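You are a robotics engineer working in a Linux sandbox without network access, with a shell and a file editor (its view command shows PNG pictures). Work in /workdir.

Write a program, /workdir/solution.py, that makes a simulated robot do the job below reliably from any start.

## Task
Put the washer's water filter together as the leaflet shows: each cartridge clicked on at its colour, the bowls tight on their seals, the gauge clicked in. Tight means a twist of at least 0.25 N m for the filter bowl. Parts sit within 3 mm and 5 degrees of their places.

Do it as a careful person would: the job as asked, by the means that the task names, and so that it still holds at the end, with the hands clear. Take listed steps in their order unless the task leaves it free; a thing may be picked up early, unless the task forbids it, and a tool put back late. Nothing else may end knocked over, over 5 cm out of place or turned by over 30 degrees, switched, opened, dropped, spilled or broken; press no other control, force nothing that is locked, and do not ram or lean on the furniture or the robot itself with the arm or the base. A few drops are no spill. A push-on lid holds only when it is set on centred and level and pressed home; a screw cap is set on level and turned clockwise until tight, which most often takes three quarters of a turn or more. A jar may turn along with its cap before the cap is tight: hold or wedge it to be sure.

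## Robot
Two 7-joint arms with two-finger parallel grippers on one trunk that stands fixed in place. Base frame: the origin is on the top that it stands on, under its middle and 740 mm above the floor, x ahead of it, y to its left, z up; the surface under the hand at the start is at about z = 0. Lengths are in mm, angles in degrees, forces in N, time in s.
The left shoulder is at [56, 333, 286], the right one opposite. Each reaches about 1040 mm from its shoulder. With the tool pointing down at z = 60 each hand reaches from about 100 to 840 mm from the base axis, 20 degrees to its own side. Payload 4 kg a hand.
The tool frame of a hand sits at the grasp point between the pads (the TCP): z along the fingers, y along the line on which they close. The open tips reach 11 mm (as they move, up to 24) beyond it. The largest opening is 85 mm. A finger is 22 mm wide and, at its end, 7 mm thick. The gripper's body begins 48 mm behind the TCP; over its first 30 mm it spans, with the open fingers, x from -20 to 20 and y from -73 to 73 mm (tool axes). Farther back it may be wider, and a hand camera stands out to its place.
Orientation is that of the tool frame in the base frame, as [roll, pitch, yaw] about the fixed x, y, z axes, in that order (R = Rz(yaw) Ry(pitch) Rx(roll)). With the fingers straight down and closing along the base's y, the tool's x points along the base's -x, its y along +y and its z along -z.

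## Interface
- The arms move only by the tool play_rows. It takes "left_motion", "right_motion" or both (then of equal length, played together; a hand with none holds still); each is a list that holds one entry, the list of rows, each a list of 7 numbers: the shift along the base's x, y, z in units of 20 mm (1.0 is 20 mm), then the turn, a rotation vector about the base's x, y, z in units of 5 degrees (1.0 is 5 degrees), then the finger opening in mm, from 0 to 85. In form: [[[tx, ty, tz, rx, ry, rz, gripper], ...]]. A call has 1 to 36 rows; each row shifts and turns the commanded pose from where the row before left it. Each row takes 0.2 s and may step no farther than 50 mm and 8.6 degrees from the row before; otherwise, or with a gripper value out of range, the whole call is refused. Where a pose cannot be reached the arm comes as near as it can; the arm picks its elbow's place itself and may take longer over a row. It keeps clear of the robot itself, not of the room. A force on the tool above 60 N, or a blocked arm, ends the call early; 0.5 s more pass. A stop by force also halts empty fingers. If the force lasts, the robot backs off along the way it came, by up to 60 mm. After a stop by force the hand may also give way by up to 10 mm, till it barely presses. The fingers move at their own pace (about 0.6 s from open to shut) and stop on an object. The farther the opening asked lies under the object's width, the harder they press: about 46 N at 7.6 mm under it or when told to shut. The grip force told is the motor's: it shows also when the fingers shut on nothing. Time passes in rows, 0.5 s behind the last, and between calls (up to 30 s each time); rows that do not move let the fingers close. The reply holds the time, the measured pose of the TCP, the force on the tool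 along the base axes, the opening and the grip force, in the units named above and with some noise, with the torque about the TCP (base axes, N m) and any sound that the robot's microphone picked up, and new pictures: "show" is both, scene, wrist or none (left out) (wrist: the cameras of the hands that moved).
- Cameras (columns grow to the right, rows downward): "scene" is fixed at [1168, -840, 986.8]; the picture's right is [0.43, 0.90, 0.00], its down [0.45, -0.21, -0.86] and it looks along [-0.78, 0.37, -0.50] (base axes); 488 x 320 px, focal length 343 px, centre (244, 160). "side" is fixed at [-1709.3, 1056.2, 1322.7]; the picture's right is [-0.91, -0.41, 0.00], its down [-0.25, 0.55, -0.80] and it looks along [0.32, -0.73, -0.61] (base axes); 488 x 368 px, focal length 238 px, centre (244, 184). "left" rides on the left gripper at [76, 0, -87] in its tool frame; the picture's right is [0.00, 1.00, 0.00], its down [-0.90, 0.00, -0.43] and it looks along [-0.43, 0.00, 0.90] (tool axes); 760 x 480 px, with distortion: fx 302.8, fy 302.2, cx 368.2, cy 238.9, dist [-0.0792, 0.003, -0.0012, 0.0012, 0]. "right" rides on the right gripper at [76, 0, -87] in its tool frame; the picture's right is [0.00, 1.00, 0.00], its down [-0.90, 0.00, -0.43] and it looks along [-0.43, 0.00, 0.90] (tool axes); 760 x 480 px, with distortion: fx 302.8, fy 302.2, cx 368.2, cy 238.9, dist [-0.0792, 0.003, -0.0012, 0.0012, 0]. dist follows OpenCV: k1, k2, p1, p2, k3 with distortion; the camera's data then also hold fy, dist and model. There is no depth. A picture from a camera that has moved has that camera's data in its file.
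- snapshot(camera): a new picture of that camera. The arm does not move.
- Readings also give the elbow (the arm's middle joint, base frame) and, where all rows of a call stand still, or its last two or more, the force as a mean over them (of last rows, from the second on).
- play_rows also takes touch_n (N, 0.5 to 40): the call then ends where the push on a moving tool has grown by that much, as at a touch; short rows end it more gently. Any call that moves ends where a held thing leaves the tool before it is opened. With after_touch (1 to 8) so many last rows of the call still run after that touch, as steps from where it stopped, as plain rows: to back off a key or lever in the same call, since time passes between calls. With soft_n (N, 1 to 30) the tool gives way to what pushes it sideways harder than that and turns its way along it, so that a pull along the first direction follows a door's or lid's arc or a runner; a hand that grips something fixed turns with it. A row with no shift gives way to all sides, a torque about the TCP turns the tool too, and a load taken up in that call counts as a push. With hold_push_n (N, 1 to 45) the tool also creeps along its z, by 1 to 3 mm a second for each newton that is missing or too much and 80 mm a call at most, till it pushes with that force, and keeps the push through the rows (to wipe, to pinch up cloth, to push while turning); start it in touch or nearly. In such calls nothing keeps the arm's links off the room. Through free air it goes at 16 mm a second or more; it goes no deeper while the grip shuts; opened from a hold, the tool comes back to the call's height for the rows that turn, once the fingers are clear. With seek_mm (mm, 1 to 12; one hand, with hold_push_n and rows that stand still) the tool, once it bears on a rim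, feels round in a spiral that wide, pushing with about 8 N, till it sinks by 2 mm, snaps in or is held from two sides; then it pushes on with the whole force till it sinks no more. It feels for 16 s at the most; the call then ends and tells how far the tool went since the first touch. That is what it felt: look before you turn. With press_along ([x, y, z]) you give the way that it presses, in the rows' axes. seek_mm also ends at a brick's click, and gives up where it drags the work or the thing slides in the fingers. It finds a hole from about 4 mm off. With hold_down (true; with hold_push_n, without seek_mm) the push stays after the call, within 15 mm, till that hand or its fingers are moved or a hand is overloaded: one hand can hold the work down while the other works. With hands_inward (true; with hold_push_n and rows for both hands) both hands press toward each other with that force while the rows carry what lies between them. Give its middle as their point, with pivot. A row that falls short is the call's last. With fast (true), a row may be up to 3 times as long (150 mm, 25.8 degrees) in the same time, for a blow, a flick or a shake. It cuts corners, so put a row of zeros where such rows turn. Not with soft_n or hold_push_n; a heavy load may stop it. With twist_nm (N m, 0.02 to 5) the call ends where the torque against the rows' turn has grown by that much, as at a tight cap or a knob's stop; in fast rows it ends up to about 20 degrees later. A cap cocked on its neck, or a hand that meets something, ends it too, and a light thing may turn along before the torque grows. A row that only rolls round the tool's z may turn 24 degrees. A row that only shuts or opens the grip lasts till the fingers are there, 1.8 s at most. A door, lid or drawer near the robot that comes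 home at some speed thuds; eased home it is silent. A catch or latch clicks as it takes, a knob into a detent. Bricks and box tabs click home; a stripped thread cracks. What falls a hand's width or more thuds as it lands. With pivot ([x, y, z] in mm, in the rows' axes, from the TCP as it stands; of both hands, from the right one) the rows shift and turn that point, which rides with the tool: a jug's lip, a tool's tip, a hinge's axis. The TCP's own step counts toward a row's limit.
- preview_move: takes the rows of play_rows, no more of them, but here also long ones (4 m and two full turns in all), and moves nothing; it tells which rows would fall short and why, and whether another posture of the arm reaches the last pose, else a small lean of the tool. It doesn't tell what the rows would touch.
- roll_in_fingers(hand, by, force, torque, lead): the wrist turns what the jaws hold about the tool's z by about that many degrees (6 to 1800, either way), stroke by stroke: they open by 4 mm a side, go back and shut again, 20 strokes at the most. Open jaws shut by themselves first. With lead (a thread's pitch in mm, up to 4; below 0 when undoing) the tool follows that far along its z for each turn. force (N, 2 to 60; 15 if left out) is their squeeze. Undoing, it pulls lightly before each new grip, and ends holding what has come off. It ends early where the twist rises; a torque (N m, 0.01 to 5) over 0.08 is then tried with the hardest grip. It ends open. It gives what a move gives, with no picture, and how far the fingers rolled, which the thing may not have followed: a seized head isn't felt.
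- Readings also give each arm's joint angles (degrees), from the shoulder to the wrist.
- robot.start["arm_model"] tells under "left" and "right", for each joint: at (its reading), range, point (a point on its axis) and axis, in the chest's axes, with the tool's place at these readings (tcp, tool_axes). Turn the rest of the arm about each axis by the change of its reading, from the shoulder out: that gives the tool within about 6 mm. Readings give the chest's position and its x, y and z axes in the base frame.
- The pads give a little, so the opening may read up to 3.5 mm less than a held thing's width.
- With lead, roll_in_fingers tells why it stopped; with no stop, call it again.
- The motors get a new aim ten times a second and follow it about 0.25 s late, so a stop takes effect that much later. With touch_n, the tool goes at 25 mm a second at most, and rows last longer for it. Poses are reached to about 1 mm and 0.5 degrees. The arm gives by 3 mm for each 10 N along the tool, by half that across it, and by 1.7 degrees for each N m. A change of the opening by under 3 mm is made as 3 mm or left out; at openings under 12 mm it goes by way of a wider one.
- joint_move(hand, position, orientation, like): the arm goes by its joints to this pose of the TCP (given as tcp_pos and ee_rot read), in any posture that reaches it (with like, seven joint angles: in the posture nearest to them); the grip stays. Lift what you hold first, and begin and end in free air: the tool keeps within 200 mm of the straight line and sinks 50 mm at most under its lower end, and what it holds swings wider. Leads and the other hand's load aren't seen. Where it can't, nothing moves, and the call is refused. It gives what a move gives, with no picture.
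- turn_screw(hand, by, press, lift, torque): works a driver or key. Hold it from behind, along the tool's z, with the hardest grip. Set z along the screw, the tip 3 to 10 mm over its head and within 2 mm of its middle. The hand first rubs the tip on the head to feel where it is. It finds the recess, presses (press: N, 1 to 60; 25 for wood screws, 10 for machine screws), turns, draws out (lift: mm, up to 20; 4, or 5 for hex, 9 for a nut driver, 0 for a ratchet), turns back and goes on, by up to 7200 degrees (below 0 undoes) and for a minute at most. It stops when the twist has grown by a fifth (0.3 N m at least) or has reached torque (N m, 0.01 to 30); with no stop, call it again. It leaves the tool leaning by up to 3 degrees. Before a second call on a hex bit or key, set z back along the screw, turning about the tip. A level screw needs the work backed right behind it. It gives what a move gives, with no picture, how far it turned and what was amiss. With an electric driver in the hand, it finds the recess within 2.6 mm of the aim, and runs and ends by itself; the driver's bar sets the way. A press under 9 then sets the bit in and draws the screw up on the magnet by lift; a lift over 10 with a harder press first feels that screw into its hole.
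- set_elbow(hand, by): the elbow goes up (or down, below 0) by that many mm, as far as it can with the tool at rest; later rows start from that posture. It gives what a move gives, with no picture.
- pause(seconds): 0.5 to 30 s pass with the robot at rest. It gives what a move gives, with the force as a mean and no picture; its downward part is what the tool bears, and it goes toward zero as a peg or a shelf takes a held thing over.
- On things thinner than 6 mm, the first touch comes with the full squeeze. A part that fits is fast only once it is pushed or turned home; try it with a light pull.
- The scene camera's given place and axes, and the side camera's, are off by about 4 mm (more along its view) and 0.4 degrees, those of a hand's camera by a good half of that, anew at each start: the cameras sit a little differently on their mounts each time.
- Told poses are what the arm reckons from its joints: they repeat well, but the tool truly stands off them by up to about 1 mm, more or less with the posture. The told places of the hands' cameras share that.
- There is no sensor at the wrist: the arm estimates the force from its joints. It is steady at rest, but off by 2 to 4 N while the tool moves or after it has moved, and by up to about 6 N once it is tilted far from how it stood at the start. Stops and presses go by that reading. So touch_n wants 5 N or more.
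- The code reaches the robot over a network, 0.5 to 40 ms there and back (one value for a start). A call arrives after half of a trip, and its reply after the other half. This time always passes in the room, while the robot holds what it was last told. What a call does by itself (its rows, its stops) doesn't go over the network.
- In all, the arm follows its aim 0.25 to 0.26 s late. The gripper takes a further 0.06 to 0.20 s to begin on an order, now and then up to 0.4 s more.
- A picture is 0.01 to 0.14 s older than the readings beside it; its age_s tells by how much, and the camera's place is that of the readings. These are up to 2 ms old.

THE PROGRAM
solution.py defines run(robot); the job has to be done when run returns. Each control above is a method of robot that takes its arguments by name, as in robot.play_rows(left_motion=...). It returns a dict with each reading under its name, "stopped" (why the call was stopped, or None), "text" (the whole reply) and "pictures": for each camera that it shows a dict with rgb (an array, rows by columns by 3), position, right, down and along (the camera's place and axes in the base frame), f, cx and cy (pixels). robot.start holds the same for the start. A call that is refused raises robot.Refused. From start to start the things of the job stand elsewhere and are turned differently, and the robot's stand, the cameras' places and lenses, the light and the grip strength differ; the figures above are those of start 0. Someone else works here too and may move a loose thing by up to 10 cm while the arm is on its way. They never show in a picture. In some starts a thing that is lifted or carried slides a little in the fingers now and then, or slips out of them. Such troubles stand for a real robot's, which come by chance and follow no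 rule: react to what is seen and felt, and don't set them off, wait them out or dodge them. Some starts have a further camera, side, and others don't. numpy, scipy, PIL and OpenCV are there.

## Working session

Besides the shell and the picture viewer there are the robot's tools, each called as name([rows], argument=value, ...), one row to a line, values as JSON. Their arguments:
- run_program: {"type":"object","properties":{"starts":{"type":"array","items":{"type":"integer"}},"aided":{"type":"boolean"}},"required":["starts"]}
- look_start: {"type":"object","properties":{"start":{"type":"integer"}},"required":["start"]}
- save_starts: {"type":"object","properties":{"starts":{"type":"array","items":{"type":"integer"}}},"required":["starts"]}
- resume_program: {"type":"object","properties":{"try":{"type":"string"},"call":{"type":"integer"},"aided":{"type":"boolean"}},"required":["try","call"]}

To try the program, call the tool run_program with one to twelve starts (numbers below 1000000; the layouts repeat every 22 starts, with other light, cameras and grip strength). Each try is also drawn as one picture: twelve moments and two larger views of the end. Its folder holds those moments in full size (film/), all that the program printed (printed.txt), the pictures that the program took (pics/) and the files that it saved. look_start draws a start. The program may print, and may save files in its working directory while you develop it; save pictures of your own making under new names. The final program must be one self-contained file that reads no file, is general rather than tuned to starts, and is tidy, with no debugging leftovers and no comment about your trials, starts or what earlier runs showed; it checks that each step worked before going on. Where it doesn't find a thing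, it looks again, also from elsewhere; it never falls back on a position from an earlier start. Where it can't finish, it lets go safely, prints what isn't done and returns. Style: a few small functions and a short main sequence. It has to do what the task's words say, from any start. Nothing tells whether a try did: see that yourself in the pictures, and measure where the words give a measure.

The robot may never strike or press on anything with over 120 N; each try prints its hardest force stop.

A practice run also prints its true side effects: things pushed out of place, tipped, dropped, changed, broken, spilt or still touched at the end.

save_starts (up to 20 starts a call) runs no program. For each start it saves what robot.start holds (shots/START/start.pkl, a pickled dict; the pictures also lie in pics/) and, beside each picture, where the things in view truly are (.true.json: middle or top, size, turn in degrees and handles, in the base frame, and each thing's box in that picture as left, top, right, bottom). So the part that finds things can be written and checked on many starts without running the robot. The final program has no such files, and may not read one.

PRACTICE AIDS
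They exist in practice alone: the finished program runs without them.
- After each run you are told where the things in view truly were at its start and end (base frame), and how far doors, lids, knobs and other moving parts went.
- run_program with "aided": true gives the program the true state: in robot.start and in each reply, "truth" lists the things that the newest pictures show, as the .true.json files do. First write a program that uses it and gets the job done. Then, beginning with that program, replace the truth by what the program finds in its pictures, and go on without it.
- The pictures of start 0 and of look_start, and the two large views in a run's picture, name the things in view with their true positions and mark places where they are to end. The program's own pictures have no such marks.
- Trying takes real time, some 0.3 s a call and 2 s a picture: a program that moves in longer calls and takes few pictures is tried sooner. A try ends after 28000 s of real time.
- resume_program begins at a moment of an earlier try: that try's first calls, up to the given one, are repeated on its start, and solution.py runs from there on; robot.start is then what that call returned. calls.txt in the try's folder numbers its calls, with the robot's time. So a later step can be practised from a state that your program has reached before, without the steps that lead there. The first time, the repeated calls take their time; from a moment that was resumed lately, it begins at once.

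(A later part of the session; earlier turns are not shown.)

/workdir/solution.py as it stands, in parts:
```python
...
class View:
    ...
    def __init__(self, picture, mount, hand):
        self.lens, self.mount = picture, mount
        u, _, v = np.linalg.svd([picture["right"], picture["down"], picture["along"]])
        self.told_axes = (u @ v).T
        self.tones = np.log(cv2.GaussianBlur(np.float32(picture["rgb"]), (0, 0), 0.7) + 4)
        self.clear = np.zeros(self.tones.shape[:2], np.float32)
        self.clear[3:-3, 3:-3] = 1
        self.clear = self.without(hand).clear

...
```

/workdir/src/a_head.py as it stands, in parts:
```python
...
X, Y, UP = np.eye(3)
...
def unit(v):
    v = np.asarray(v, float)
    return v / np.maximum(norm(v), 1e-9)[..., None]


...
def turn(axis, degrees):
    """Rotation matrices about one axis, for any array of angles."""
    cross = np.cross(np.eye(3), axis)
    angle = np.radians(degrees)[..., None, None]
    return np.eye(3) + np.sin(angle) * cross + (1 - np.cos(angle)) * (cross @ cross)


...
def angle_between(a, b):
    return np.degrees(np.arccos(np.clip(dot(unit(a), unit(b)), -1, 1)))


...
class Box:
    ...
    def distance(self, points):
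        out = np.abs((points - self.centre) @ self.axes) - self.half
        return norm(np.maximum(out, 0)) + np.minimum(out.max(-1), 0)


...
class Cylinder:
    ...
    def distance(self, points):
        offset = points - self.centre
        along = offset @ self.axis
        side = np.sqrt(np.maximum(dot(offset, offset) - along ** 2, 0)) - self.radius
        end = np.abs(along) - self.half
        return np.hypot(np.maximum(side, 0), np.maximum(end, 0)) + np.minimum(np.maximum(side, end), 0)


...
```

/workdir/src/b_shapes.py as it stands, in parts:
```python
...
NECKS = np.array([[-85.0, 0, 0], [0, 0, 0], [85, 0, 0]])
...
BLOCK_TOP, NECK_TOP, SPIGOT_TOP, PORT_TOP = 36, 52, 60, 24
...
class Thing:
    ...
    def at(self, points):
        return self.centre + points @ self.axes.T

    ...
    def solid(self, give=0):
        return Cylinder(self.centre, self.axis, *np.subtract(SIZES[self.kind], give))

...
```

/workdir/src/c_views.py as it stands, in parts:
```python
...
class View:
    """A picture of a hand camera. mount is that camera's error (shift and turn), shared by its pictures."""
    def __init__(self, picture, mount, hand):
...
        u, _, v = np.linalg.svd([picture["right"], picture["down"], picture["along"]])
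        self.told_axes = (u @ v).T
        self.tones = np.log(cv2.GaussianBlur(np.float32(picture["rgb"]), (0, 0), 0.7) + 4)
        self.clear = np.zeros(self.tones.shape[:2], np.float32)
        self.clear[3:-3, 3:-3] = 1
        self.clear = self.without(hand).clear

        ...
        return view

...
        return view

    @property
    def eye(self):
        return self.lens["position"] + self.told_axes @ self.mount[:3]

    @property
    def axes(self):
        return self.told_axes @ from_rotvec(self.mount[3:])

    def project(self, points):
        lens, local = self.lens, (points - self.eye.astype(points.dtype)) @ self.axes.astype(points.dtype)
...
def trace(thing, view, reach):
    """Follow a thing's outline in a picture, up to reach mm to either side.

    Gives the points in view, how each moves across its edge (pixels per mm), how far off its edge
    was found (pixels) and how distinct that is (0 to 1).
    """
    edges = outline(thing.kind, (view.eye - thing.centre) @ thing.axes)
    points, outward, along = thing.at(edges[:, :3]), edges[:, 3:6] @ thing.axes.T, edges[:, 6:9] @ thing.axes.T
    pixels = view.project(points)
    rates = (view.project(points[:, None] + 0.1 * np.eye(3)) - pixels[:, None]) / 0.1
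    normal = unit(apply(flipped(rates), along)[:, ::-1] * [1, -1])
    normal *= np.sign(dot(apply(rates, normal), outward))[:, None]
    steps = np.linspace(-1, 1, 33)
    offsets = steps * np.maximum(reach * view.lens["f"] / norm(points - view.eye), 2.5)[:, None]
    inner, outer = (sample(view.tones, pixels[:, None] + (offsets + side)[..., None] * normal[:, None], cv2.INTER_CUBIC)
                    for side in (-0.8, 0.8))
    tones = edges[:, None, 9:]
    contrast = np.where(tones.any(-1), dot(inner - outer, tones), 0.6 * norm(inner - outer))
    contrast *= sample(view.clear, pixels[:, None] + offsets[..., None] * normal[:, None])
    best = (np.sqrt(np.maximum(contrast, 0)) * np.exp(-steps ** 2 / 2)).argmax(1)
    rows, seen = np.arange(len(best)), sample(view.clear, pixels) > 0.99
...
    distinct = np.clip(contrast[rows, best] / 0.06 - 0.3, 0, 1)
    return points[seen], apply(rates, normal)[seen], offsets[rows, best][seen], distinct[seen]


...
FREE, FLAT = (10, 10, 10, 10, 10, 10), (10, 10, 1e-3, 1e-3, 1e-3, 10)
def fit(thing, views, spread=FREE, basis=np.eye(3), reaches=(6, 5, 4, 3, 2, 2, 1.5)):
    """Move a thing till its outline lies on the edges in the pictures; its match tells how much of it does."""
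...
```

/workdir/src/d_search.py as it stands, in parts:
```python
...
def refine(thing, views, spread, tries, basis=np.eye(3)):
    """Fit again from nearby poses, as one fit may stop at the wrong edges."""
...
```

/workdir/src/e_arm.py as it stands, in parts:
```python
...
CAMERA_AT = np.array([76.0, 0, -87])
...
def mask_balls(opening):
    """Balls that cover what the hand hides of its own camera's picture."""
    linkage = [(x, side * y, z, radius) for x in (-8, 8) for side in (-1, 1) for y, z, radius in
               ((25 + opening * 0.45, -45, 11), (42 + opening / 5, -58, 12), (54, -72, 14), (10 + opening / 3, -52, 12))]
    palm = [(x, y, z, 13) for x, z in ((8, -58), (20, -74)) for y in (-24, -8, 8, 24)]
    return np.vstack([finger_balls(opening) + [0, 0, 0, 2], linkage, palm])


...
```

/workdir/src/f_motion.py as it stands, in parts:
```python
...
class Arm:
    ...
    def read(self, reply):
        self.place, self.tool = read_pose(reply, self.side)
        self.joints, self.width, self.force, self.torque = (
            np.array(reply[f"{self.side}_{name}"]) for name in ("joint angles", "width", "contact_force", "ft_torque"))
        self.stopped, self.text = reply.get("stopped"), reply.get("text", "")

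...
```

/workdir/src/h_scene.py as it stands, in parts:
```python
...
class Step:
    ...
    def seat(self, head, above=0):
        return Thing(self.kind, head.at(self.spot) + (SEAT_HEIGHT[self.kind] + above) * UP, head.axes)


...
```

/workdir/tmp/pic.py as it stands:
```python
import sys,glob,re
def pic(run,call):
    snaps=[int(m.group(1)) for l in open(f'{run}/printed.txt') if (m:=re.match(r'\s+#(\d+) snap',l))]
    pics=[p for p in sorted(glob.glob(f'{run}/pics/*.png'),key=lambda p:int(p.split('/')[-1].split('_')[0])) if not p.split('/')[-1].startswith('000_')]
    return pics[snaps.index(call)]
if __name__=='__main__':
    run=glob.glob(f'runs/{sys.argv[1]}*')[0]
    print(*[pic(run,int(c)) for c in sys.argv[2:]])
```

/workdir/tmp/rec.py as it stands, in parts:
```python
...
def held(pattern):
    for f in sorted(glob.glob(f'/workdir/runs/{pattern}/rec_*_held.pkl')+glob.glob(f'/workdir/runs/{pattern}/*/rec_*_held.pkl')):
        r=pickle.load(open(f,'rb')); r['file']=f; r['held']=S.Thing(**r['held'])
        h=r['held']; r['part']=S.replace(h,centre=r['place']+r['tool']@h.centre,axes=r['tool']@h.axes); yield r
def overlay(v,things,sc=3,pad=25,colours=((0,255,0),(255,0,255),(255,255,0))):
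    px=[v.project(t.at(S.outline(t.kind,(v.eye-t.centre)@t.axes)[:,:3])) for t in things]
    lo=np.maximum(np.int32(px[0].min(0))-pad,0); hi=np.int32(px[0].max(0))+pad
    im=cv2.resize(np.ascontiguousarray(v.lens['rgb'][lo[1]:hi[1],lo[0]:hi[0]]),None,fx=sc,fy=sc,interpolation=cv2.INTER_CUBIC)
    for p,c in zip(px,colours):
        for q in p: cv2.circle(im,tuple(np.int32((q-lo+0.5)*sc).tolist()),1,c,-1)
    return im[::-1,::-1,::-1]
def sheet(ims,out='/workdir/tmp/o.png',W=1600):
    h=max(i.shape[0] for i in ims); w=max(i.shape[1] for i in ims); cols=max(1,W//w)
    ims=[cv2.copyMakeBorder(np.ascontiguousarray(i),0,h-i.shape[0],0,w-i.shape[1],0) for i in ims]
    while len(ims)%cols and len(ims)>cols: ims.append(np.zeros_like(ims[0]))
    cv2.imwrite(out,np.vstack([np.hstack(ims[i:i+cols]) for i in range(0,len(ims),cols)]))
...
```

```bash
cd /workdir && grep -E -A8 "^== nudge" runs/020_start22/printed.txt | grep -E "nudge|touc" | cut -c1-140; grep -E "> ring|Setback|BUG" runs/020_start22/printed.txt | cut -c1-200
```

```text
== nudge_ring t190 ring ring
  #70 rows[-0.1, 0.3, -95.2]r0o0 touc12 r t200 p[142.2, 30.0, 76.6] F[0.6, 0.0, 0.8] Tz-0.19 w0.0/37.1  
  #71 rows[0.5, -0.0, -15.0]r0o0 touc5 r t201 p[143.3, 30.1, 61.4] F[-0.1, -3.2, 1.6] Tz-0.07 w0.0/37.6  
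  #72 rows[9.9, -12.2, 0.2]r0o0 touc5 r t204 p[148.6, 23.3, 61.3] F[0.7, -2.0, 0.5] Tz-0.16 w0.0/37.5   the force on the tool changed by as 
== nudge_ring t214 ring ring
  #82 rows[0.1, 0.1, -94.8]r0o0 touc12 r t224 p[191.1, 36.5, 76.8] F[0.1, -2.4, 0.3] Tz-0.03 w0.0/37.9  
  #83 rows[-0.1, -0.0, -15.2]r0o0 touc5 r t225 p[190.8, 36.4, 61.7] F[0.4, -0.5, 0.6] Tz0.06 w0.0/37.6  
  #84 rows[-6.6, -14.4, -0.1]r0o0 touc5 r t228 p[187.5, 28.8, 62.9] F[0.8, -2.6, 0.5] Tz0.08 w0.0/37.8   the force on the tool changed by as
== nudge_ring t239 ring ring
  #94 rows[-0.5, -0.2, -95.3]r0o0 touc12 r t252 p[212.1, 10.9, 76.8] F[-1.0, -4.6, 1.8] Tz-0.16 w0.0/37.6  
  #96 rows[-0.3, -0.0, -14.8]r0o0 touc5 r t254 p[213.1, 11.6, 61.2] F[1.7, -2.5, 1.3] Tz0.07 w0.0/37.5  
  #97 rows[-15.1, -6.1, 0.4]r0o0 touc5 r t257 p[204.6, 7.3, 61.2] F[0.9, -3.3, 0.1] Tz-0.03 w0.0/36.9   the force on the tool changed by as 
== nudge_ring t267 ring ring
  #107 rows[0.5, 0.3, -94.7]r0o0 touc12 r t275 p[177.8, 38.8, 76.5] F[0.3, -2.3, 0.8] Tz-0.06 w0.0/38.1  
  #108 rows[0.1, -0.0, -14.9]r0o0 touc5 r t276 p[178.1, 39.1, 61.6] F[-1.3, -2.0, 1.7] Tz-0.02 w0.0/38.1  
  #109 rows[-2.8, -16.1, 0.0]r0o0 touc5 r t279 p[177.2, 32.5, 62.8] F[0.3, 0.1, 0.3] Tz-0.05 w0.0/37.7   the force on the tool changed by as
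== nudge_ring t413 ring ring
  #164 rows[0.0, -0.1, -95.0]r0o0 touc12 r t422 p[204.5, 23.3, 76.0] F[0.1, -1.5, 1.2] Tz-0.06 w0.0/37.6  
  #166 rows[0.2, 0.2, -15.5]r0o0 touc5 r t424 p[205.1, 23.7, 61.5] F[0.0, -1.8, 0.1] Tz0.25 w0.0/38.1  
  #167 rows[-12.5, -10.6, 0.1]r0o0 touc5 r t428 p[197.6, 16.8, 62.2] F[1.9, -2.6, 0.6] Tz-0.11 w0.0/37.2   the force on the tool changed by 
== nudge_ring t439 ring ring
  #177 rows[-0.1, 0.1, -94.9]r0o0 touc12 r t447 p[209.4, -28.0, 76.6] F[-0.3, -1.1, 0.4] Tz-0.08 w0.0/37.6  
  #178 rows[-0.3, 0.5, -15.0]r0o0 touc5 r t448 p[208.9, -27.1, 61.6] F[2.0, -4.2, 1.5] Tz-0.12 w0.0/37.9  
  #179 rows[-13.6, 7.6, 0.0]r0o0 touc5 r t451 p[202.1, -22.9, 61.6] F[0.7, -2.1, 0.3] Tz-0.12 w0.0/37.6   the force on the tool changed by a
== nudge_ring t461 ring ring
  #189 rows[0.0, -0.0, -94.6]r0o0 touc12 r t470 p[214.2, -1.8, 77.2] F[0.8, -2.4, 1.5] Tz0.02 w0.0/38.0  
  #190 rows[0.0, 0.3, -15.6]r0o0 touc5 r t471 p[214.6, -0.9, 61.8] F[0.8, -2.9, 1.0] Tz-0.02 w0.0/37.4  
  #191 rows[-16.3, -1.8, -0.2]r0o0 touc5 r t474 p[206.6, -1.7, 61.8] F[2.7, -2.0, -0.1] Tz-0.05 w0.0/36.8   the force on the tool changed by
== nudge_ring t484 ring ring
  #201 rows[0.2, -0.3, -94.8]r0o0 touc12 r t492 p[202.5, -36.4, 76.9] F[0.8, -3.5, 2.4] Tz0.02 w0.0/37.7  
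  #203 rows[0.4, 0.0, -15.3]r0o0 touc5 r t494 p[202.0, -36.8, 61.3] F[0.4, -1.7, 1.9] Tz0.03 w0.0/37.5  
  #204 rows[-11.6, 11.9, 0.3]r0o0 touc5 r t497 p[197.7, -31.6, 61.4] F[0.0, -3.4, 1.5] Tz-0.04 w0.0/37.8   the force on the tool changed by 
== nudge_ring t636 ring ring
  #263 rows[0.1, -0.0, -94.7]r0o0 touc12 r t654 p[192.8, 32.1, 76.7] F[0.1, -1.1, 1.3] Tz-0.02 w0.0/34.9  
  #264 rows[0.5, 0.4, -15.1]r0o0 touc5 r t656 p[193.5, 32.9, 61.0] F[1.7, -3.5, 0.7] Tz0.03 w0.0/34.8  
== nudge_ring t669 ring ring
  #275 rows[0.1, 0.3, -95.0]r0o0 touc12 r t683 p[150.8, 34.3, 76.5] F[-0.6, -3.2, 0.7] Tz-0.07 w0.0/37.2  
  #276 rows[0.1, 0.5, -14.9]r0o0 touc5 r t684 p[150.7, 36.2, 61.8] F[-0.2, -4.0, 2.8] Tz0.0 w0.0/37.4  
  #277 rows[6.9, -15.9, -0.2]r0o0 touc5 r t687 p[154.5, 26.9, 61.6] F[-1.3, -1.3, -0.6] Tz-0.12 w0.0/37.7   the force on the tool changed by
== nudge_ring t697 ring ring
  #287 rows[0.8, 0.1, -95.1]r0o0 touc12 r t705 p[186.3, 35.8, 76.5] F[-0.3, -1.5, 0.7] Tz0.04 w0.0/37.7  
  #288 rows[-0.5, 0.3, -14.9]r0o0 touc5 r t706 p[186.1, 36.6, 61.7] F[-1.2, -4.2, 0.1] Tz-0.07 w0.0/37.7  
  #289 rows[-6.1, -15.4, -0.1]r0o0 touc5 r t709 p[182.9, 30.5, 61.7] F[0.7, -0.7, -0.7] Tz0.07 w0.0/38.0   the force on the tool changed by 
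== nudge_ring t719 ring ring
  #299 rows[0.1, -0.2, -95.5]r0o0 touc12 r t732 p[137.7, 25.5, 75.8] F[-0.2, -0.5, 1.4] Tz-0.01 w0.0/37.7  
  #301 rows[0.1, -0.0, -15.2]r0o0 touc5 r t734 p[138.9, 25.4, 61.1] F[0.0, -2.0, 1.8] Tz-0.06 w0.0/37.6  
  #302 rows[10.6, -10.8, 0.5]r0o0 touc5 r t737 p[145.1, 19.4, 61.1] F[-1.9, -1.3, -1.2] Tz0.02 w0.0/37.4   the force on the tool changed by 
== nudge_ring t877 ring ring
  #353 rows[-0.4, -0.1, -95.3]r0o0 touc12 r t895 p[125.1, 2.3, 75.8] F[1.2, -3.7, -2.7] Tz-0.06 w0.0/33.5  
  #355 rows[-0.1, -0.3, -15.6]r0o0 touc5 r t897 p[126.8, 3.0, 61.7] F[-0.5, -2.9, 0.3] Tz0.08 w0.0/33.1  
  #356 rows[14.9, -3.2, -0.1]r0o0 touc5 r t900 p[133.4, 1.7, 61.6] F[-1.0, -1.0, -0.3] Tz0.13 w0.0/33.3   the force on the tool changed by a
== nudge_ring t910 ring ring
  #366 rows[-0.0, 0.4, -94.8]r0o0 touc12 r t918 p[213.4, 10.1, 76.3] F[0.8, -1.3, 1.1] Tz0.16 w0.0/37.9  
  #367 rows[0.2, -0.4, -14.7]r0o0 touc5 r t920 p[213.7, 9.6, 61.8] F[-1.3, -1.8, 0.1] Tz0.02 w0.0/38.0  
  #368 rows[-15.3, -5.1, -0.2]r0o0 touc5 r t923 p[204.0, 6.2, 62.6] F[2.3, -3.1, -1.9] Tz-0.01 w0.0/37.3   the force on the tool changed by 
== nudge_ring t933 ring ring
  #378 rows[-0.2, -0.2, -95.0]r0o0 touc12 r t951 p[126.2, -9.4, 76.2] F[-1.7, -3.5, 1.9] Tz0.06 w0.0/37.1  
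  #381 rows[0.6, 0.3, -14.1]r0o0 touc5 r t953 p[126.4, -8.9, 61.6] F[0.3, -3.2, 1.3] Tz0.0 w0.0/37.9  
  #382 rows[16.4, 1.2, 0.0]r0o0 touc5 r t956 p[133.7, -8.2, 61.6] F[-1.4, -3.1, -1.1] Tz0.16 w0.0/38.0   the force on the tool changed by as
== nudge_ring t966 ring ring
  #392 rows[-0.1, 0.6, -94.9]r0o0 touc12 r t974 p[205.7, 23.2, 76.5] F[-2.1, -3.4, 0.9] Tz0.01 w0.0/38.4  
  #393 rows[0.3, 0.1, -14.9]r0o0 touc5 r t975 p[206.3, 23.6, 61.8] F[-0.2, -2.0, -0.3] Tz-0.13 w0.0/37.6  
  #394 rows[-12.7, -10.4, -0.2]r0o0 touc5 r t979 p[198.1, 16.4, 61.6] F[2.6, -3.1, -0.9] Tz0.02 w0.0/37.9   the force on the tool changed by
== nudge_ring t1120 ring ring
== nudge_ring t1161 ring ring
  #471 rows[-0.1, 0.4, -94.9]r0o0 touc12 r t1169 p[190.0, 33.7, 76.7] F[0.1, -2.6, 1.8] Tz0.08 w0.0/38.2  
  #472 rows[0.3, 0.3, -15.1]r0o0 touc5 r t1171 p[190.2, 34.6, 61.2] F[-0.4, -2.8, -0.1] Tz0.0 w0.0/37.9  
  #473 rows[-7.1, -14.9, 0.4]r0o0 touc5 r t1173 p[187.4, 27.5, 61.5] F[-0.4, -1.1, 0.7] Tz-0.01 w0.0/37.9   the force on the tool changed by
== nudge_ring t1183 ring ring
  #483 rows[0.1, 0.1, -95.1]r0o0 touc12 r t1197 p[145.0, 31.8, 75.9] F[0.6, -2.3, 0.4] Tz0.04 w0.0/36.8  
  #485 rows[0.3, 0.1, -15.3]r0o0 touc5 r t1199 p[145.6, 31.7, 62.1] F[0.5, -1.4, 1.4] Tz-0.03 w0.0/37.7  
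  #486 rows[8.4, -13.3, -0.5]r0o0 touc5 r t1202 p[150.7, 24.1, 61.8] F[0.3, -1.0, 1.2] Tz0.05 w0.0/37.6   the force on the tool changed by a
== nudge_ring t1212 ring ring
  #496 rows[-0.1, 0.2, -95.1]r0o0 touc12 r t1222 p[179.6, 38.2, 76.3] F[1.2, -1.5, 1.1] Tz-0.07 w0.0/37.7  
  #497 rows[0.3, -0.3, -14.7]r0o0 touc5 r t1223 p[180.4, 38.3, 61.8] F[-0.5, -0.9, 0.9] Tz0.02 w0.0/37.8  
  #498 rows[-4.3, -15.9, -0.2]r0o0 touc5 r t1226 p[177.6, 30.9, 62.0] F[1.0, -1.2, 1.1] Tz0.03 w0.0/37.6   the force on the tool changed by 
== nudge_ring t1361 ring ring
  #553 rows[-0.7, -0.2, -94.8]r0o0 touc12 l t1368 p[213.0, 0.6, 76.6] F[0.0, -1.2, 0.0] Tz0.23 w0.0/37.3  
  #555 rows[0.7, 0.1, -15.1]r0o0 touc5 l t1370 p[215.1, 0.5, 61.2] F[-1.6, -0.1, -0.6] Tz0.08 w0.0/37.6  
  #556 rows[-17.2, -1.8, 0.4]r0o0 touc5 l t1373 p[206.6, -0.3, 61.8] F[0.4, -1.2, -0.6] Tz0.12 w0.0/37.3   the force on the tool changed by 
== nudge_ring t1383 ring ring
  #566 rows[-0.3, -0.3, -94.5]r0o0 touc12 l t1397 p[207.0, 18.1, 77.2] F[0.8, -0.9, 3.2] Tz0.07 w0.0/38.0  
  #567 rows[0.1, 0.3, -15.6]r0o0 touc5 l t1399 p[206.3, 18.5, 60.8] F[0.7, -0.4, 2.1] Tz0.28 w0.0/38.1  
  #568 rows[-12.8, -8.5, 0.8]r0o0 touc5 l t1402 p[199.2, 13.7, 62.5] F[1.1, 0.7, 1.4] Tz0.15 w0.0/38.3   the force on the tool changed by as
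== nudge_ring t1412 ring ring
  #578 rows[0.4, -0.1, -94.8]r0o0 touc12 l t1421 p[213.0, -16.1, 76.5] F[-0.1, -1.3, 2.2] Tz0.21 w0.0/37.4  
  #581 rows[-0.5, -0.3, -15.0]r0o0 touc5 l t1424 p[212.7, -17.0, 61.1] F[0.8, -1.4, -0.7] Tz0.06 w0.0/38.1  
  #582 rows[-15.8, 4.3, 0.5]r0o0 touc5 l t1427 p[205.6, -15.3, 61.4] F[0.3, -2.5, -0.1] Tz0.15 w0.0/37.5   the force on the tool changed by 
== nudge_ring t1437 ring ring
  #592 rows[-0.2, 0.5, -94.8]r0o0 touc12 l t1450 p[210.3, 12.0, 76.8] F[-1.8, -0.4, 0.3] Tz0.07 w0.0/38.0  
  #595 rows[-0.0, 0.0, -15.8]r0o0 touc5 l t1453 p[211.5, 10.8, 61.0] F[-0.7, -1.0, 1.9] Tz0.21 w0.0/37.8  
  #596 rows[-15.5, -5.6, 0.6]r0o0 touc5 l t1456 p[202.5, 8.1, 60.8] F[-0.3, -0.4, 0.8] Tz0.08 w0.0/37.6   the force on the tool changed by a
== nudge_ring t1587 ring ring
  #656 rows[0.6, 0.1, -95.0]r0o0 touc12 r t1607 p[164.8, 38.7, 76.9] F[-0.3, -0.3, 1.9] Tz0.09 w0.0/37.5  
== nudge_ring t1621 ring ring
  #668 rows[0.7, -0.3, -94.9]r0o0 touc12 r t1630 p[185.4, 35.1, 76.3] F[0.7, -3.1, 2.3] Tz0.03 w0.0/37.6  
  #671 rows[-0.6, -0.0, -14.7]r0o0 touc5 r t1632 p[185.0, 35.2, 61.2] F[1.5, -2.0, 0.6] Tz0.21 w0.0/37.8  
  #672 rows[-5.4, -14.5, 0.4]r0o0 touc5 r t1635 p[182.2, 29.2, 62.3] F[1.8, -0.7, 0.4] Tz0.0 w0.0/37.8   the force on the tool changed by as
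== nudge_ring t1645 ring ring
  #682 rows[-0.1, 0.1, -94.7]r0o0 touc12 r t1654 p[134.7, 22.2, 76.8] F[0.7, -3.2, -0.1] Tz0.0 w0.0/37.6  
  #683 rows[0.2, -0.1, -15.2]r0o0 touc5 r t1656 p[134.7, 22.0, 61.4] F[0.5, -1.8, 0.1] Tz0.05 w0.0/37.7  
  #684 rows[12.6, -10.0, 0.2]r0o0 touc5 r t1659 p[140.6, 17.3, 62.1] F[-0.6, -1.0, 0.0] Tz0.1 w0.0/37.3   the force on the tool changed by a
== nudge_ring t1669 ring ring
  #694 rows[-0.1, -0.6, -94.9]r0o0 touc12 r t1686 p[126.3, -14.9, 76.9] F[0.1, -1.8, 0.0] Tz-0.04 w0.0/37.5  
  #696 rows[0.0, 0.2, -14.9]r0o0 touc5 r t1688 p[126.5, -14.2, 61.4] F[1.3, -2.6, -0.2] Tz0.07 w0.0/37.8  
  #697 rows[15.8, 3.0, 0.2]r0o0 touc5 r t1691 p[134.0, -12.0, 61.9] F[-0.4, -2.0, 0.2] Tz-0.02 w0.0/38.1   the force on the tool changed by 
== nudge_ring t1850 ring ring
  #763 rows[0.3, 0.4, -94.7]r0o0 touc12 r t1869 p[187.8, 37.0, 76.5] F[-1.0, -1.8, 1.6] Tz0.1 w0.0/38.0  
  #764 rows[0.3, -0.4, -14.9]r0o0 touc5 r t1870 p[188.6, 37.2, 61.2] F[-0.8, -2.2, 1.1] Tz-0.05 w0.0/37.4  
== nudge_ring t1883 ring ring
  #775 rows[0.4, 0.0, -95.4]r0o0 touc12 r t1892 p[154.7, 35.5, 76.2] F[-1.1, -1.3, 1.2] Tz-0.01 w0.0/37.5  
  #776 rows[0.0, 0.0, -14.6]r0o0 touc5 r t1893 p[154.7, 35.9, 62.0] F[1.2, -2.2, -0.1] Tz0.07 w0.0/37.3  
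  #777 rows[5.5, -15.4, -0.4]r0o0 touc5 r t1896 p[157.0, 28.8, 61.8] F[0.9, -1.4, 0.2] Tz-0.05 w0.0/37.8   the force on the tool changed by 
== nudge_ring t1906 ring ring
  #787 rows[-0.6, 0.1, -94.4]r0o0 touc12 r t1914 p[186.6, 34.3, 77.6] F[-0.5, -2.1, 1.6] Tz-0.01 w0.0/38.0  
  #789 rows[0.2, -0.6, -14.8]r0o0 touc5 r t1916 p[188.6, 34.6, 61.5] F[-1.6, -1.9, 0.8] Tz-0.06 w0.0/37.2  
  #790 rows[-7.1, -14.5, 0.1]r0o0 touc5 r t1919 p[185.8, 28.5, 61.7] F[1.1, -0.4, 0.5] Tz0.06 w0.0/37.5   the force on the tool changed by a
== nudge_ring t1930 ring ring
  #800 rows[-0.1, 0.1, -95.2]r0o0 touc12 r t1943 p[146.0, 31.7, 76.7] F[0.1, -1.9, 1.5] Tz0.2 w0.0/37.3  
  #801 rows[0.6, 0.2, -15.1]r0o0 touc5 r t1944 p[147.7, 32.1, 61.5] F[-0.7, -3.2, -1.9] Tz0.05 w0.0/37.7  
  #802 rows[7.3, -13.9, 0.1]r0o0 touc5 r t1947 p[151.7, 24.6, 61.1] F[0.1, -1.2, 1.2] Tz-0.08 w0.0/37.9   the force on the tool changed by a
== nudge_ring t2103 ring ring
  #862 rows[-0.2, 0.3, -94.5]r0o0 touc12 r t2112 p[151.4, 34.5, 77.1] F[-0.4, -1.5, 3.1] Tz-0.02 w0.0/34.1  
  #864 rows[-0.1, -0.5, -15.4]r0o0 touc5 r t2114 p[152.5, 34.6, 61.1] F[1.3, -1.8, 1.4] Tz0.06 w0.0/33.2  
  #865 rows[5.9, -14.7, 0.5]r0o0 touc5 r t2117 p[156.2, 27.5, 61.5] F[1.6, -2.0, 1.5] Tz-0.01 w0.0/33.5   the force on the tool changed by a
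== nudge_ring t2127 ring ring
  #875 rows[0.2, -0.1, -95.0]r0o0 touc12 r t2135 p[215.0, -11.1, 76.4] F[-0.3, -0.5, 2.0] Tz0.02 w0.0/37.9  
  #876 rows[-0.2, 0.2, -14.8]r0o0 touc5 r t2136 p[214.4, -10.8, 62.2] F[0.6, -4.2, 0.9] Tz-0.11 w0.0/37.7  
  #877 rows[-15.5, 1.6, -0.6]r0o0 touc5 r t2139 p[207.7, -10.3, 62.4] F[1.5, -2.5, 1.5] Tz-0.13 w0.0/37.8   the force on the tool changed by
== nudge_ring t2149 ring ring
  #887 rows[0.3, -0.2, -94.7]r0o0 touc12 r t2157 p[205.0, 22.6, 76.7] F[-0.9, -2.6, 1.4] Tz-0.08 w0.0/38.0  
  #888 rows[-0.2, -0.2, -15.1]r0o0 touc5 r t2158 p[204.6, 21.9, 61.2] F[0.4, -2.7, 2.4] Tz0.02 w0.0/38.4  
  #889 rows[-12.3, -9.5, 0.4]r0o0 touc5 r t2161 p[197.5, 17.0, 61.8] F[0.8, -2.1, 1.1] Tz0.0 w0.0/37.5   the force on the tool changed by as
== nudge_ring t2172 ring ring
  #899 rows[0.2, 0.3, -95.0]r0o0 touc12 r t2180 p[170.7, 39.3, 76.9] F[0.0, -3.5, 1.4] Tz0.12 w0.0/37.6  
  #900 rows[0.1, -0.5, -15.3]r0o0 touc5 r t2181 p[171.6, 38.8, 61.4] F[0.3, -2.1, 2.6] Tz0.1 w0.0/38.2  
  #901 rows[-1.2, -16.0, 0.2]r0o0 touc5 r t2184 p[170.3, 31.6, 62.2] F[-1.6, -0.8, 1.3] Tz-0.02 w0.0/37.4   the force on the tool changed by
== nudge_ring t2364 ring ring
  #965 rows[-0.7, -0.2, -94.8]r0o0 touc12 r t2372 p[187.6, 33.7, 76.7] F[1.8, -2.1, 0.5] Tz0.15 w0.0/35.7  
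  #967 rows[0.4, -0.0, -15.2]r0o0 touc5 r t2374 p[189.2, 34.6, 61.3] F[-0.5, -2.3, -0.9] Tz-0.05 w0.0/35.7  
  #968 rows[-7.4, -14.9, 0.3]r0o0 touc5 r t2377 p[186.2, 27.7, 61.8] F[1.5, -1.7, 0.1] Tz0.06 w0.0/35.3   the force on the tool changed by a
== nudge_ring t2387 ring ring
  #978 rows[-0.1, -0.2, -95.0]r0o0 touc12 r t2400 p[210.9, 11.4, 76.7] F[1.1, -4.3, 0.7] Tz-0.11 w0.0/37.5  
  #979 rows[0.4, -0.2, -15.1]r0o0 touc5 r t2402 p[211.2, 10.9, 61.6] F[0.2, -2.7, 0.1] Tz-0.08 w0.0/38.0  
  #980 rows[-14.7, -5.8, 0.0]r0o0 touc5 r t2405 p[203.1, 7.2, 62.0] F[1.8, -2.5, 0.7] Tz0.17 w0.0/37.8   the force on the tool changed by as
== nudge_ring t2415 ring ring
  #990 rows[0.2, 0.2, -94.8]r0o0 touc12 r t2423 p[171.7, 37.5, 76.3] F[0.6, -2.1, 1.2] Tz0.05 w0.0/37.5  
  #993 rows[-0.1, 0.2, -15.2]r0o0 touc5 r t2426 p[172.2, 37.8, 60.9] F[1.6, -3.0, 1.5] Tz0.02 w0.0/37.9  
  #994 rows[-0.7, -15.6, 0.7]r0o0 touc5 r t2429 p[172.5, 31.5, 62.2] F[0.0, -2.8, 0.1] Tz0.01 w0.0/36.4   the force on the tool changed by a
== nudge_ring t2439 ring ring
  #1004 rows[-0.1, -0.1, -94.9]r0o0 touc12 r t2448 p[194.3, 30.6, 76.5] F[0.6, -3.1, 0.1] Tz0.05 w0.0/37.9  
  #1007 rows[0.2, -0.4, -15.5]r0o0 touc5 r t2450 p[194.8, 31.1, 61.4] F[0.4, -3.3, 0.1] Tz0.02 w0.0/37.7  
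  #1008 rows[-8.7, -13.6, 0.2]r0o0 touc5 r t2453 p[191.7, 24.8, 61.8] F[0.3, -3.2, 0.1] Tz-0.09 w0.0/37.2   the force on the tool changed by
== nudge_ring t2606 ring ring
  #1068 rows[-0.0, 0.2, -94.7]r0o0 touc12 r t2620 p[147.5, 32.6, 76.8] F[0.6, -5.1, 0.4] Tz-0.13 w0.0/37.5  
  #1069 rows[0.1, 0.1, -15.2]r0o0 touc5 r t2622 p[147.3, 33.0, 61.5] F[0.0, -2.7, 1.1] Tz-0.03 w0.0/37.9  
  #1070 rows[8.2, -14.3, 0.1]r0o0 touc5 r t2625 p[152.7, 25.3, 61.7] F[0.5, -1.6, -0.2] Tz-0.02 w0.0/37.9   the force on the tool changed by
== nudge_ring t2634 ring ring
  #1080 rows[0.1, 0.5, -94.5]r0o0 touc12 r t2644 p[213.4, -16.0, 77.1] F[0.1, -3.3, 0.1] Tz0.07 w0.0/37.7  
  #1081 rows[0.3, -0.2, -15.5]r0o0 touc5 r t2645 p[213.9, -16.2, 61.1] F[-0.5, -4.1, 0.0] Tz0.15 w0.0/37.4  
  #1082 rows[-15.8, 3.5, 0.5]r0o0 touc5 r t2648 p[206.3, -14.3, 61.7] F[1.6, -1.3, 0.2] Tz-0.05 w0.0/38.1   the force on the tool changed by
== nudge_ring t2658 ring ring
  #1092 rows[-0.4, -0.2, -95.4]r0o0 touc12 r t2666 p[209.5, 12.5, 76.2] F[0.8, -3.0, -0.1] Tz-0.03 w0.0/37.9  
  #1094 rows[0.1, -0.5, -14.7]r0o0 touc5 r t2668 p[209.8, 12.9, 62.1] F[-0.1, -1.7, 1.5] Tz-0.1 w0.0/37.7  
  #1095 rows[-14.1, -6.7, -0.5]r0o0 touc5 r t2672 p[201.5, 9.5, 62.1] F[0.5, -2.3, -0.5] Tz-0.04 w0.0/37.9   the force on the tool changed b
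== nudge_ring t2681 ring ring
  #1105 rows[-0.2, -0.1, -95.0]r0o0 touc12 r t2699 p[124.9, 1.2, 76.6] F[1.7, -3.2, -0.1] Tz0.05 w0.0/37.2  
  #1106 rows[0.6, 0.3, -15.0]r0o0 touc5 r t2700 p[125.7, 1.7, 61.8] F[1.1, -3.4, 0.2] Tz0.04 w0.0/38.0  
  #1107 rows[15.6, -2.9, -0.2]r0o0 touc5 r t2703 p[133.0, 0.1, 61.6] F[-0.6, -3.7, 0.1] Tz0.05 w0.0/36.9   the force on the tool changed by 
== nudge_ring t2815 ring ring
  #1157 rows[-0.3, 0.0, -95.1]r0o0 touc12 r t2823 p[182.2, 37.7, 76.2] F[0.7, -3.7, 1.1] Tz0.04 w0.0/38.2  
  #1158 rows[0.1, -0.1, -14.6]r0o0 touc5 r t2824 p[182.2, 37.6, 61.8] F[0.7, -1.2, 1.7] Tz0.1 w0.0/37.4  
  #1159 rows[-4.1, -15.4, -0.2]r0o0 touc5 r t2828 p[178.7, 29.3, 62.6] F[0.3, -0.8, 1.6] Tz0.12 w0.0/38.2   the force on the tool changed by
== nudge_ring t2838 ring ring
  #1170 rows[-0.2, -0.1, -95.1]r0o0 touc12 r t2848 p[154.5, 35.1, 76.4] F[-0.4, -3.4, -0.4] Tz0.02 w0.0/37.5  
  #1171 rows[0.3, 0.4, -14.8]r0o0 touc5 r t2849 p[154.8, 35.6, 61.9] F[-0.4, -2.4, 1.1] Tz0.01 w0.0/37.8  
  #1172 rows[5.5, -15.2, -0.3]r0o0 touc5 r t2852 p[157.6, 28.4, 61.4] F[1.3, -0.6, 1.1] Tz0.07 w0.0/36.6   the force on the tool changed by 
== nudge_ring t2862 ring ring
  #1182 rows[0.0, 0.0, -94.5]r0o0 touc12 r t2871 p[198.5, 27.9, 77.0] F[1.0, -2.5, 1.4] Tz0.15 w0.0/37.7  
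  #1183 rows[-0.1, 0.1, -15.4]r0o0 touc5 r t2872 p[198.5, 28.1, 61.3] F[0.0, -3.5, 1.7] Tz0.07 w0.0/37.6  
  #1184 rows[-10.2, -12.4, 0.3]r0o0 touc5 r t2875 p[192.6, 21.4, 62.1] F[1.6, -1.6, 0.9] Tz0.06 w0.0/37.2   the force on the tool changed by
== nudge_ring t2885 ring ring
  #1194 rows[-0.0, -0.0, -95.0]r0o0 touc12 r t2894 p[214.2, -9.5, 77.0] F[0.4, -2.1, 0.4] Tz-0.03 w0.0/37.6  
  #1197 rows[-0.1, 0.3, -13.9]r0o0 touc5 r t2896 p[214.7, -9.2, 62.6] F[1.0, -2.7, 0.5] Tz0.11 w0.0/38.1  
  #1198 rows[-15.8, 0.9, -1.0]r0o0 touc5 r t2899 p[207.5, -8.2, 61.8] F[0.9, -1.9, 0.6] Tz0.09 w0.0/37.1   the force on the tool changed by 
   > ring m1.00 at[252.3 119.7  19. ] tilt0.0 err[-0.7  0.7  0. ] truetilt0 
   > ring m1.00 at[253.  191.7  19.1] tilt0.0 err[0.  0.7 0.1] truetilt0 
   > ring m1.00 at[253.6 263.8  19.3] tilt0.0 err[-0.4  0.8  0.3] truetilt0 
   > ring ring m0.84 at[171.6  -3.2  42.7] tilt8.9 err[-0.4  0.8  4.7] truetilt0 off [-0.7  0.   4.7]
   > ring ring m0.85 at[172.4  -3.4  42.5] tilt7.6 err[0.4 0.6 4.5] truetilt0 off [-0.2 -0.1  4.5]
   > ring ring m0.90 at[171.9  -4.6  42.9] tilt8.3 err[0.9 0.4 4.9] truetilt0 off [ 0.2 -0.4  4.9]
   > ring ring m0.88 at[170.7  -4.6  42.2] tilt8.8 err[-0.3  0.4  4.2] truetilt0 off [-0.1 -0.2  4.2]
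Setback: the ring is not on its seat
   > ring m1.00 at[253.5 264.   19.2] tilt0.0 err[-0.5  1.   0.2] truetilt0 
   > ring m1.00 at[252.9 191.9  18.9] tilt0.0 err[-0.1  0.9 -0.1] truetilt0
   > ring ring m0.92 at[171.1  -4.8  43. ] tilt7.1 err[1.1 0.2 5. ] truetilt0 off [ 0.3 -0.4  5. ]
   > ring ring m0.81 at[171.   -5.5  43.2] tilt9.8 err[1.  0.5 5.2] truetilt0 off [ 0.7 -0.9  5.2]
   > ring ring m0.97 at[170.3  -4.8  43.4] tilt8.2 err[1.3 0.2 5.4] truetilt0 off [-0.  -0.1  5.4]
   > ring ring m0.92 at[170.3  -5.5  43.6] tilt8.0 err[ 1.3 -0.5  5.6] truetilt0 off [-0.1 -0.7  5.6]
Setback: the ring is not on its seat
   > ring m1.00 at[253.7 263.7  19.3] tilt0.0 err[-0.3  0.7  0.3] truetilt0 
   > ring m0.99 at[253.  191.7  19.2] tilt0.0 err[0.  0.7 0.2] truetilt0
   > ring ring m0.81 at[169.3  -4.4  42.1] tilt6.2 err[0.3 0.6 4.1] truetilt0 off [-0.8  0.2  4.1]
   > ring ring m0.81 at[169.4  -5.1  41.5] tilt7.2 err[ 0.4 -0.1  3.5] truetilt0 off [-0.9 -0.3  3.5]
   > ring ring m0.86 at[169.8  -4.9  42.6] tilt8.9 err[0.8 0.1 4.6] truetilt0 off [-0.6 -0.2  4.6]
   > ring ring m0.86 at[169.3  -5.2  43.3] tilt7.1 err[-0.7  0.8  5.3] truetilt0 off [-1.  -0.3  5.3]
Setback: the ring is not on its seat
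   > ring m1.00 at[252.9 191.7  19.4] tilt0.0 err[-0.1  0.7  0.4] truetilt0 
   > ring m1.00 at[253.6 263.7  19.5] tilt0.0 err[-0.4  0.7  0.5] truetilt0
   > ring ring m0.78 at[169.2  -5.5  43.2] tilt9.8 err[-0.8  0.5  5.2] truetilt0 off [-1.1 -0.7  5.2]
   > ring ring m0.70 at[171.9  -4.5  42.8] tilt8.0 err[ 0.9 -0.5  4.8] truetilt0 off [1.4 0.4 4.8]
   > ring ring m0.92 at[170.7  -4.8  43.3] tilt8.4 err[-0.3 -0.8  5.3] truetilt0 off [0.4 0.1 5.3]
   > ring ring m0.69 at[171.8  -4.3  43.1] tilt8.4 err[ 0.8 -0.3  5.1] truetilt0 off [1.2 0.4 5.1]
Setback: the ring is not on its seat
   > ring m0.99 at[252.9 191.6  19.3] tilt0.0 err[-0.1  0.6  0.3] truetilt0 
   > ring m0.99 at[253.5 263.6  19.3] tilt0.0 err[-0.5  0.6  0.3] truetilt0
   > ring ring m0.81 at[170.9  -3.8  43. ] tilt10.2 err[-0.1  0.2  5. ] truetilt0 off [0.8 0.9 5. ]
   > ring ring m0.87 at[170.6  -5.4  42.2] tilt8.3 err[0.6 0.6 4.2] truetilt0 off [ 0.2 -0.5  4.2]
   > ring ring m0.84 at[169.3  -5.   43. ] tilt8.5 err[0.3 0.  5. ] truetilt0 off [-1.  -0.2  5. ]
   > ring ring m0.85 at[169.5  -4.8  42.8] tilt8.2 err[0.5 1.2 4.8] truetilt0 off [-0.7 -0.1  4.8]
Setback: the ring is not on its seat
   > ring m0.99 at[253.  191.4  19.3] tilt0.0 err[0.  0.4 0.3] truetilt0 
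   > ring m1.00 at[253.6 263.3  19.3] tilt0.0 err[-0.4  0.3  0.3] truetilt0
   > ring ring m0.91 at[170.1  -4.8  43.4] tilt7.7 err[1.1 1.2 5.4] truetilt0 off [ 0.2 -0.5  5.4]
   > ring ring m0.92 at[169.6  -4.6  43.8] tilt6.3 err[0.6 1.4 5.8] truetilt0 off [-0.3 -0.1  5.8]
   > ring ring m0.86 at[169.9  -5.1  43.3] tilt8.2 err[0.9 0.9 5.3] truetilt0 off [ 0.  -0.6  5.3]
   > ring ring m0.95 at[169.8  -4.6  44.4] tilt8.0 err[0.8 1.4 6.4] truetilt0 off [ 0.  -0.1  6.4]
Setback: the ring is not on its seat
   > ring m0.99 at[253.1 191.6  19.5] tilt0.0 err[0.1 0.6 0.5] truetilt0 
   > ring m1.00 at[253.9 263.6  19.7] tilt0.0 err[-0.1  0.6  0.7] truetilt0
   > ring ring m0.85 at[169.2  -4.9  42.2] tilt6.7 err[0.2 1.1 4.2] truetilt0 off [-0.8 -0.1  4.2]
   > ring ring m0.93 at[170.4  -5.7  41.9] tilt8.3 err[0.4 0.3 3.9] truetilt0 off [ 0.1 -0.7  3.9]
   > ring ring m0.84 at[169.   -5.7  42.5] tilt7.7 err[-0.   0.3  4.5] truetilt0 off [-1.1 -0.7  4.5]
   > ring ring m0.93 at[169.8  -6.   43.1] tilt11.6 err[-1.2  0.   5.1] truetilt0 off [-0.2 -0.8  5.1]
Setback: the ring is not on its seat
   > ring m0.99 at[252.9 191.5  18.9] tilt0.0 err[-0.1  0.5 -0.1] truetilt0 
   > ring m0.99 at[253.6 263.7  19.2] tilt0.0 err[-0.4  0.7  0.2] truetilt0
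   > ring ring m0.67 at[170.5  -3.7  42.8] tilt7.9 err[-0.5  0.3  4.8] truetilt0 off [0.6 0.8 4.8]
   > ring ring m0.86 at[169.7  -5.9  41.3] tilt9.2 err[-0.3  0.1  3.3] truetilt0 off [-0.5 -0.9  3.3]
   > ring ring m0.92 at[170.7  -5.7  42.3] tilt7.6 err[0.7 1.3 4.3] truetilt0 off [ 0.1 -1.   4.3]
   > ring ring m0.89 at[169.6  -5.7  43.1] tilt9.4 err[-0.4  0.3  5.1] truetilt0 off [-0.7 -0.5  5.1]
Setback: the ring is not on its seat
   > ring m1.00 at[253.1 191.6  19.2] tilt0.0 err[0.1 0.6 0.2] truetilt0 
   > ring m0.99 at[253.8 263.6  19.2] tilt0.0 err[-0.2  0.6  0.2] truetilt0
   > ring ring m0.87 at[169.7  -5.7  42.7] tilt7.1 err[-0.3  0.3  4.7] truetilt0 off [-0.5 -0.8  4.7]
   > ring ring m0.84 at[171.1  -6.1  43. ] tilt7.5 err[ 1.1 -0.1  5. ] truetilt0 off [ 0.5 -1.1  5. ]
   > ring ring m0.91 at[170.5  -5.2  42.9] tilt8.9 err[0.5 0.8 4.9] truetilt0 off [-0.1 -0.2  4.9]
   > ring ring m0.84 at[169.7  -5.1  42.1] tilt8.2 err[-0.3  0.9  4.1] truetilt0 off [-0.5 -0.2  4.1]
Setback: the ring is not on its seat
   > ring m0.99 at[253.  191.7  19.3] tilt0.0 err[-0.   0.7  0.3] truetilt0 
   > ring m0.99 at[253.6 263.8  19.5] tilt0.0 err[-0.4  0.8  0.5] truetilt0
   > ring ring m0.87 at[170.1  -5.7  42.2] tilt7.2 err[0.1 0.3 4.2] truetilt0 off [-0.3 -0.9  4.2]
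   > ring ring m0.95 at[170.7  -5.7  43.7] tilt7.6 err[0.7 0.3 5.7] truetilt0 off [ 0.3 -0.7  5.7]
   > ring ring m0.88 at[169.9  -5.8  42.2] tilt7.1 err[-0.1  0.2  4.2] truetilt0 off [-0.2 -0.7  4.2]
   > ring ring m0.96 at[170.4  -5.6  43.3] tilt8.3 err[0.4 1.4 5.3] truetilt0 off [-0.1 -0.7  5.3]
Setback: the ring is not on its seat
   > ring m0.99 at[252.8 191.6  19.2] tilt0.0 err[-0.2  0.6  0.2] truetilt0 
   > ring m0.99 at[253.5 263.7  19.4] tilt0.0 err[-0.5  0.7  0.4] truetilt0
   > ring ring m0.87 at[169.3  -5.6  43.1] tilt7.7 err[0.3 1.4 5.1] truetilt0 off [-0.7 -0.5  5.1]
   > ring ring m0.80 at[170.8  -6.4  43.3] tilt10.1 err[1.8 0.6 5.3] truetilt0 off [ 0.5 -1.2  5.3]
   > ring ring m0.93 at[170.3  -5.5  43.6] tilt7.3 err[1.3 0.5 5.6] truetilt0 off [ 0.1 -0.4  5.6]
   > ring ring m0.78 at[168.9  -5.8  43. ] tilt11.0 err[-0.1  0.2  5. ] truetilt0 off [-1.2 -0.5  5. ]
Setback: the ring is not on its seat
   > ring m1.00 at[252.9 191.8  19. ] tilt0.0 err[-0.1  0.8  0. ] truetilt0 
   > ring m0.99 at[253.6 263.9  19.3] tilt0.0 err[-0.4  0.9  0.3] truetilt0
   > ring ring m0.78 at[170.8  -4.8  41.9] tilt8.4 err[-0.2  0.2  3.9] truetilt0 off [0.8 0.2 3.9]
   > ring ring m0.92 at[169.8  -5.9  42.9] tilt7.4 err[-0.2  1.1  4.9] truetilt0 off [-0.1 -0.6  4.9]
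   > ring ring m0.91 at[170.5  -6.   42.7] tilt7.4 err[0.5 1.  4.7] truetilt0 off [ 0.3 -0.8  4.8]
   > ring ring m0.82 at[171.   -6.3  43.6] tilt8.0 err[1.  0.7 5.6] truetilt0 off [ 0.9 -1.1  5.6]
Setback: the ring is not on its seat
```

```bash
cd /workdir
python3 - <<'E'
def sub(p,a,b):
    s=open(p).read(); assert s.count(a)==1,(p,a,s.count(a)); open(p,'w').write(s.replace(a,b))
p='src/c_views.py'
sub(p,'self.lens, self.mount = picture, mount','self.lens, self.mount, self.screens = picture, mount, []')
sub(p,'''    @property
    def eye(self):''','''    def behind(self, solids):
        """The same view, in which these solids hide the edges that lie just behind them."""
        view = copy(self)
        view.screens = solids
        return view

    @property
    def eye(self):''')
sub(p,'''    distinct = np.clip(contrast''','''    for solid in view.screens:
        seen &= solid.distance(points + np.arange(0, 30, 2)[:, None, None] * unit(view.eye - points)).min(0) > 0
    distinct = np.clip(contrast''')
E
cat > tmp/ring.py <<'E'
import sys,json,re; sys.path.insert(0,'tmp')
from rec import *
from S import *
from pic import pic
def load(run,call,mount):
    f=pic(run,call); j=json.load(open(f[:-4]+'.json')); j={k:(np.array(v) if isinstance(v,list) else v) for k,v in j.items()}; j['rgb']=cv2.imread(f)[:,:,::-1]
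    A=np.array([j['right'],j['down'],j['along']]).T@np.array([[0,1,0],[-.9035,0,-.4286],[-.4286,0,.9035]]); tcp=j['position']-A@CAMERA_AT; b=mask_balls(14)
    return View(j,mount,np.c_[tcp+b[:,:3]@A.T,b[:,3]])
def test(run,calls,neck,hc,yaw):
    mount=next(held(run[5:]))['view']['mount']; V=[load(run,c,mount) for c in calls]
    ax=turn(UP,yaw+0.); head=Thing('head',np.r_[hc,0]+29.5*ax[:,1],ax); head=fit(head,V,FLAT); seat=Thing('ring',head.at(NECKS[neck])+38*UP,np.eye(3)); out=[]
    for r in (0,22.7,23.7):
        W=[v.behind([Cylinder(head.at(NECKS[neck]),UP,r,NECK_TOP)]) for v in V]; sp=np.array([4,4,6,10,10,1e-3])
        g=refine(fit(replace(seat,centre=seat.centre+4*UP),W,sp),W,sp,8); out.append(f'{g.centre-seat.centre} t{angle_between(g.axis,UP):.0f} m{g.match:.2f}')
    print(calls,'h%.2f'%head.match,*out); return overlay(V[0],[g],4,12)
run='runs/020_start22'; L=open(run+'/printed.txt').read().split('\n'); pairs=[]; sn=[]
for l in L:
    if m:=re.match(r'\s+#(\d+) snap (\w+)',l): sn.append((int(m[1]),m[2]))
    if '> ring ring' in l and sn[-1][1]=='right' and sn[-2][1]=='right': pairs.append((sn[-2][0],sn[-1][0]))
ims=[test(run,p,0,(196.5,-91),-54.5) for p in pairs[::8]]
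run='runs/019_start22'; L=open(run+'/printed.txt').read().split('\n'); k=0
for l in L:
    if m:=re.match(r'\s+#(\d+) snap',l): c=int(m[1])
    if l.startswith('RING'): ims.append(test(run,[c],k,(197,-90),-55)); k+=1
sheet(ims[-5:])
E
timeout 300 python3 tmp/ring.py 2>&1 | tail -12
```

```text
(65, 67) h0.97 [-0.6 -0.1  4.5] t7 m0.82 [-0.6 -0.1  3.5] t8 m0.91 [-0.5  0.   3.2] t9 m0.89
(270, 272) h0.96 [-0.8 -0.4  3.3] t8 m0.82 [-0.9 -0.5  2.1] t8 m0.92 [-0.9 -0.4  2.1] t10 m0.97
(478, 480) h0.96 [-1.  -0.2  4.7] t8 m0.82 [-1.1 -0.3  3.9] t7 m0.91 [-1.  -0.3  3.1] t8 m0.97
(857, 859) h0.93 [-0.5 -0.8  4.4] t6 m0.88 [-0.4 -1.3  2.1] t5 m0.91 [-0.5 -1.3  2.3] t4 m0.97
(1062, 1064) h0.96 [-0.7 -0.5  5.1] t8 m0.87 [-0.7 -0.7  3.6] t6 m0.92 [-0.5 -1.2  2.2] t6 m0.99
[63] h0.98 [-1.1  0.1  5.7] t15 m0.77 [-1.1 -0.   4.3] t7 m0.84 [-1.1  0.1  3.8] t3 m0.90
[92] h0.96 [1.2 1.2 5.8] t13 m0.98 [0.8 1.6 6.5] t14 m0.98 [0.8 1.5 5.8] t14 m1.00
[116] h0.96 [-0.2  0.7  6.2] t14 m0.79 [-0.1  0.9  4.8] t2 m0.85 [0.6 1.  4.7] t17 m0.80
```

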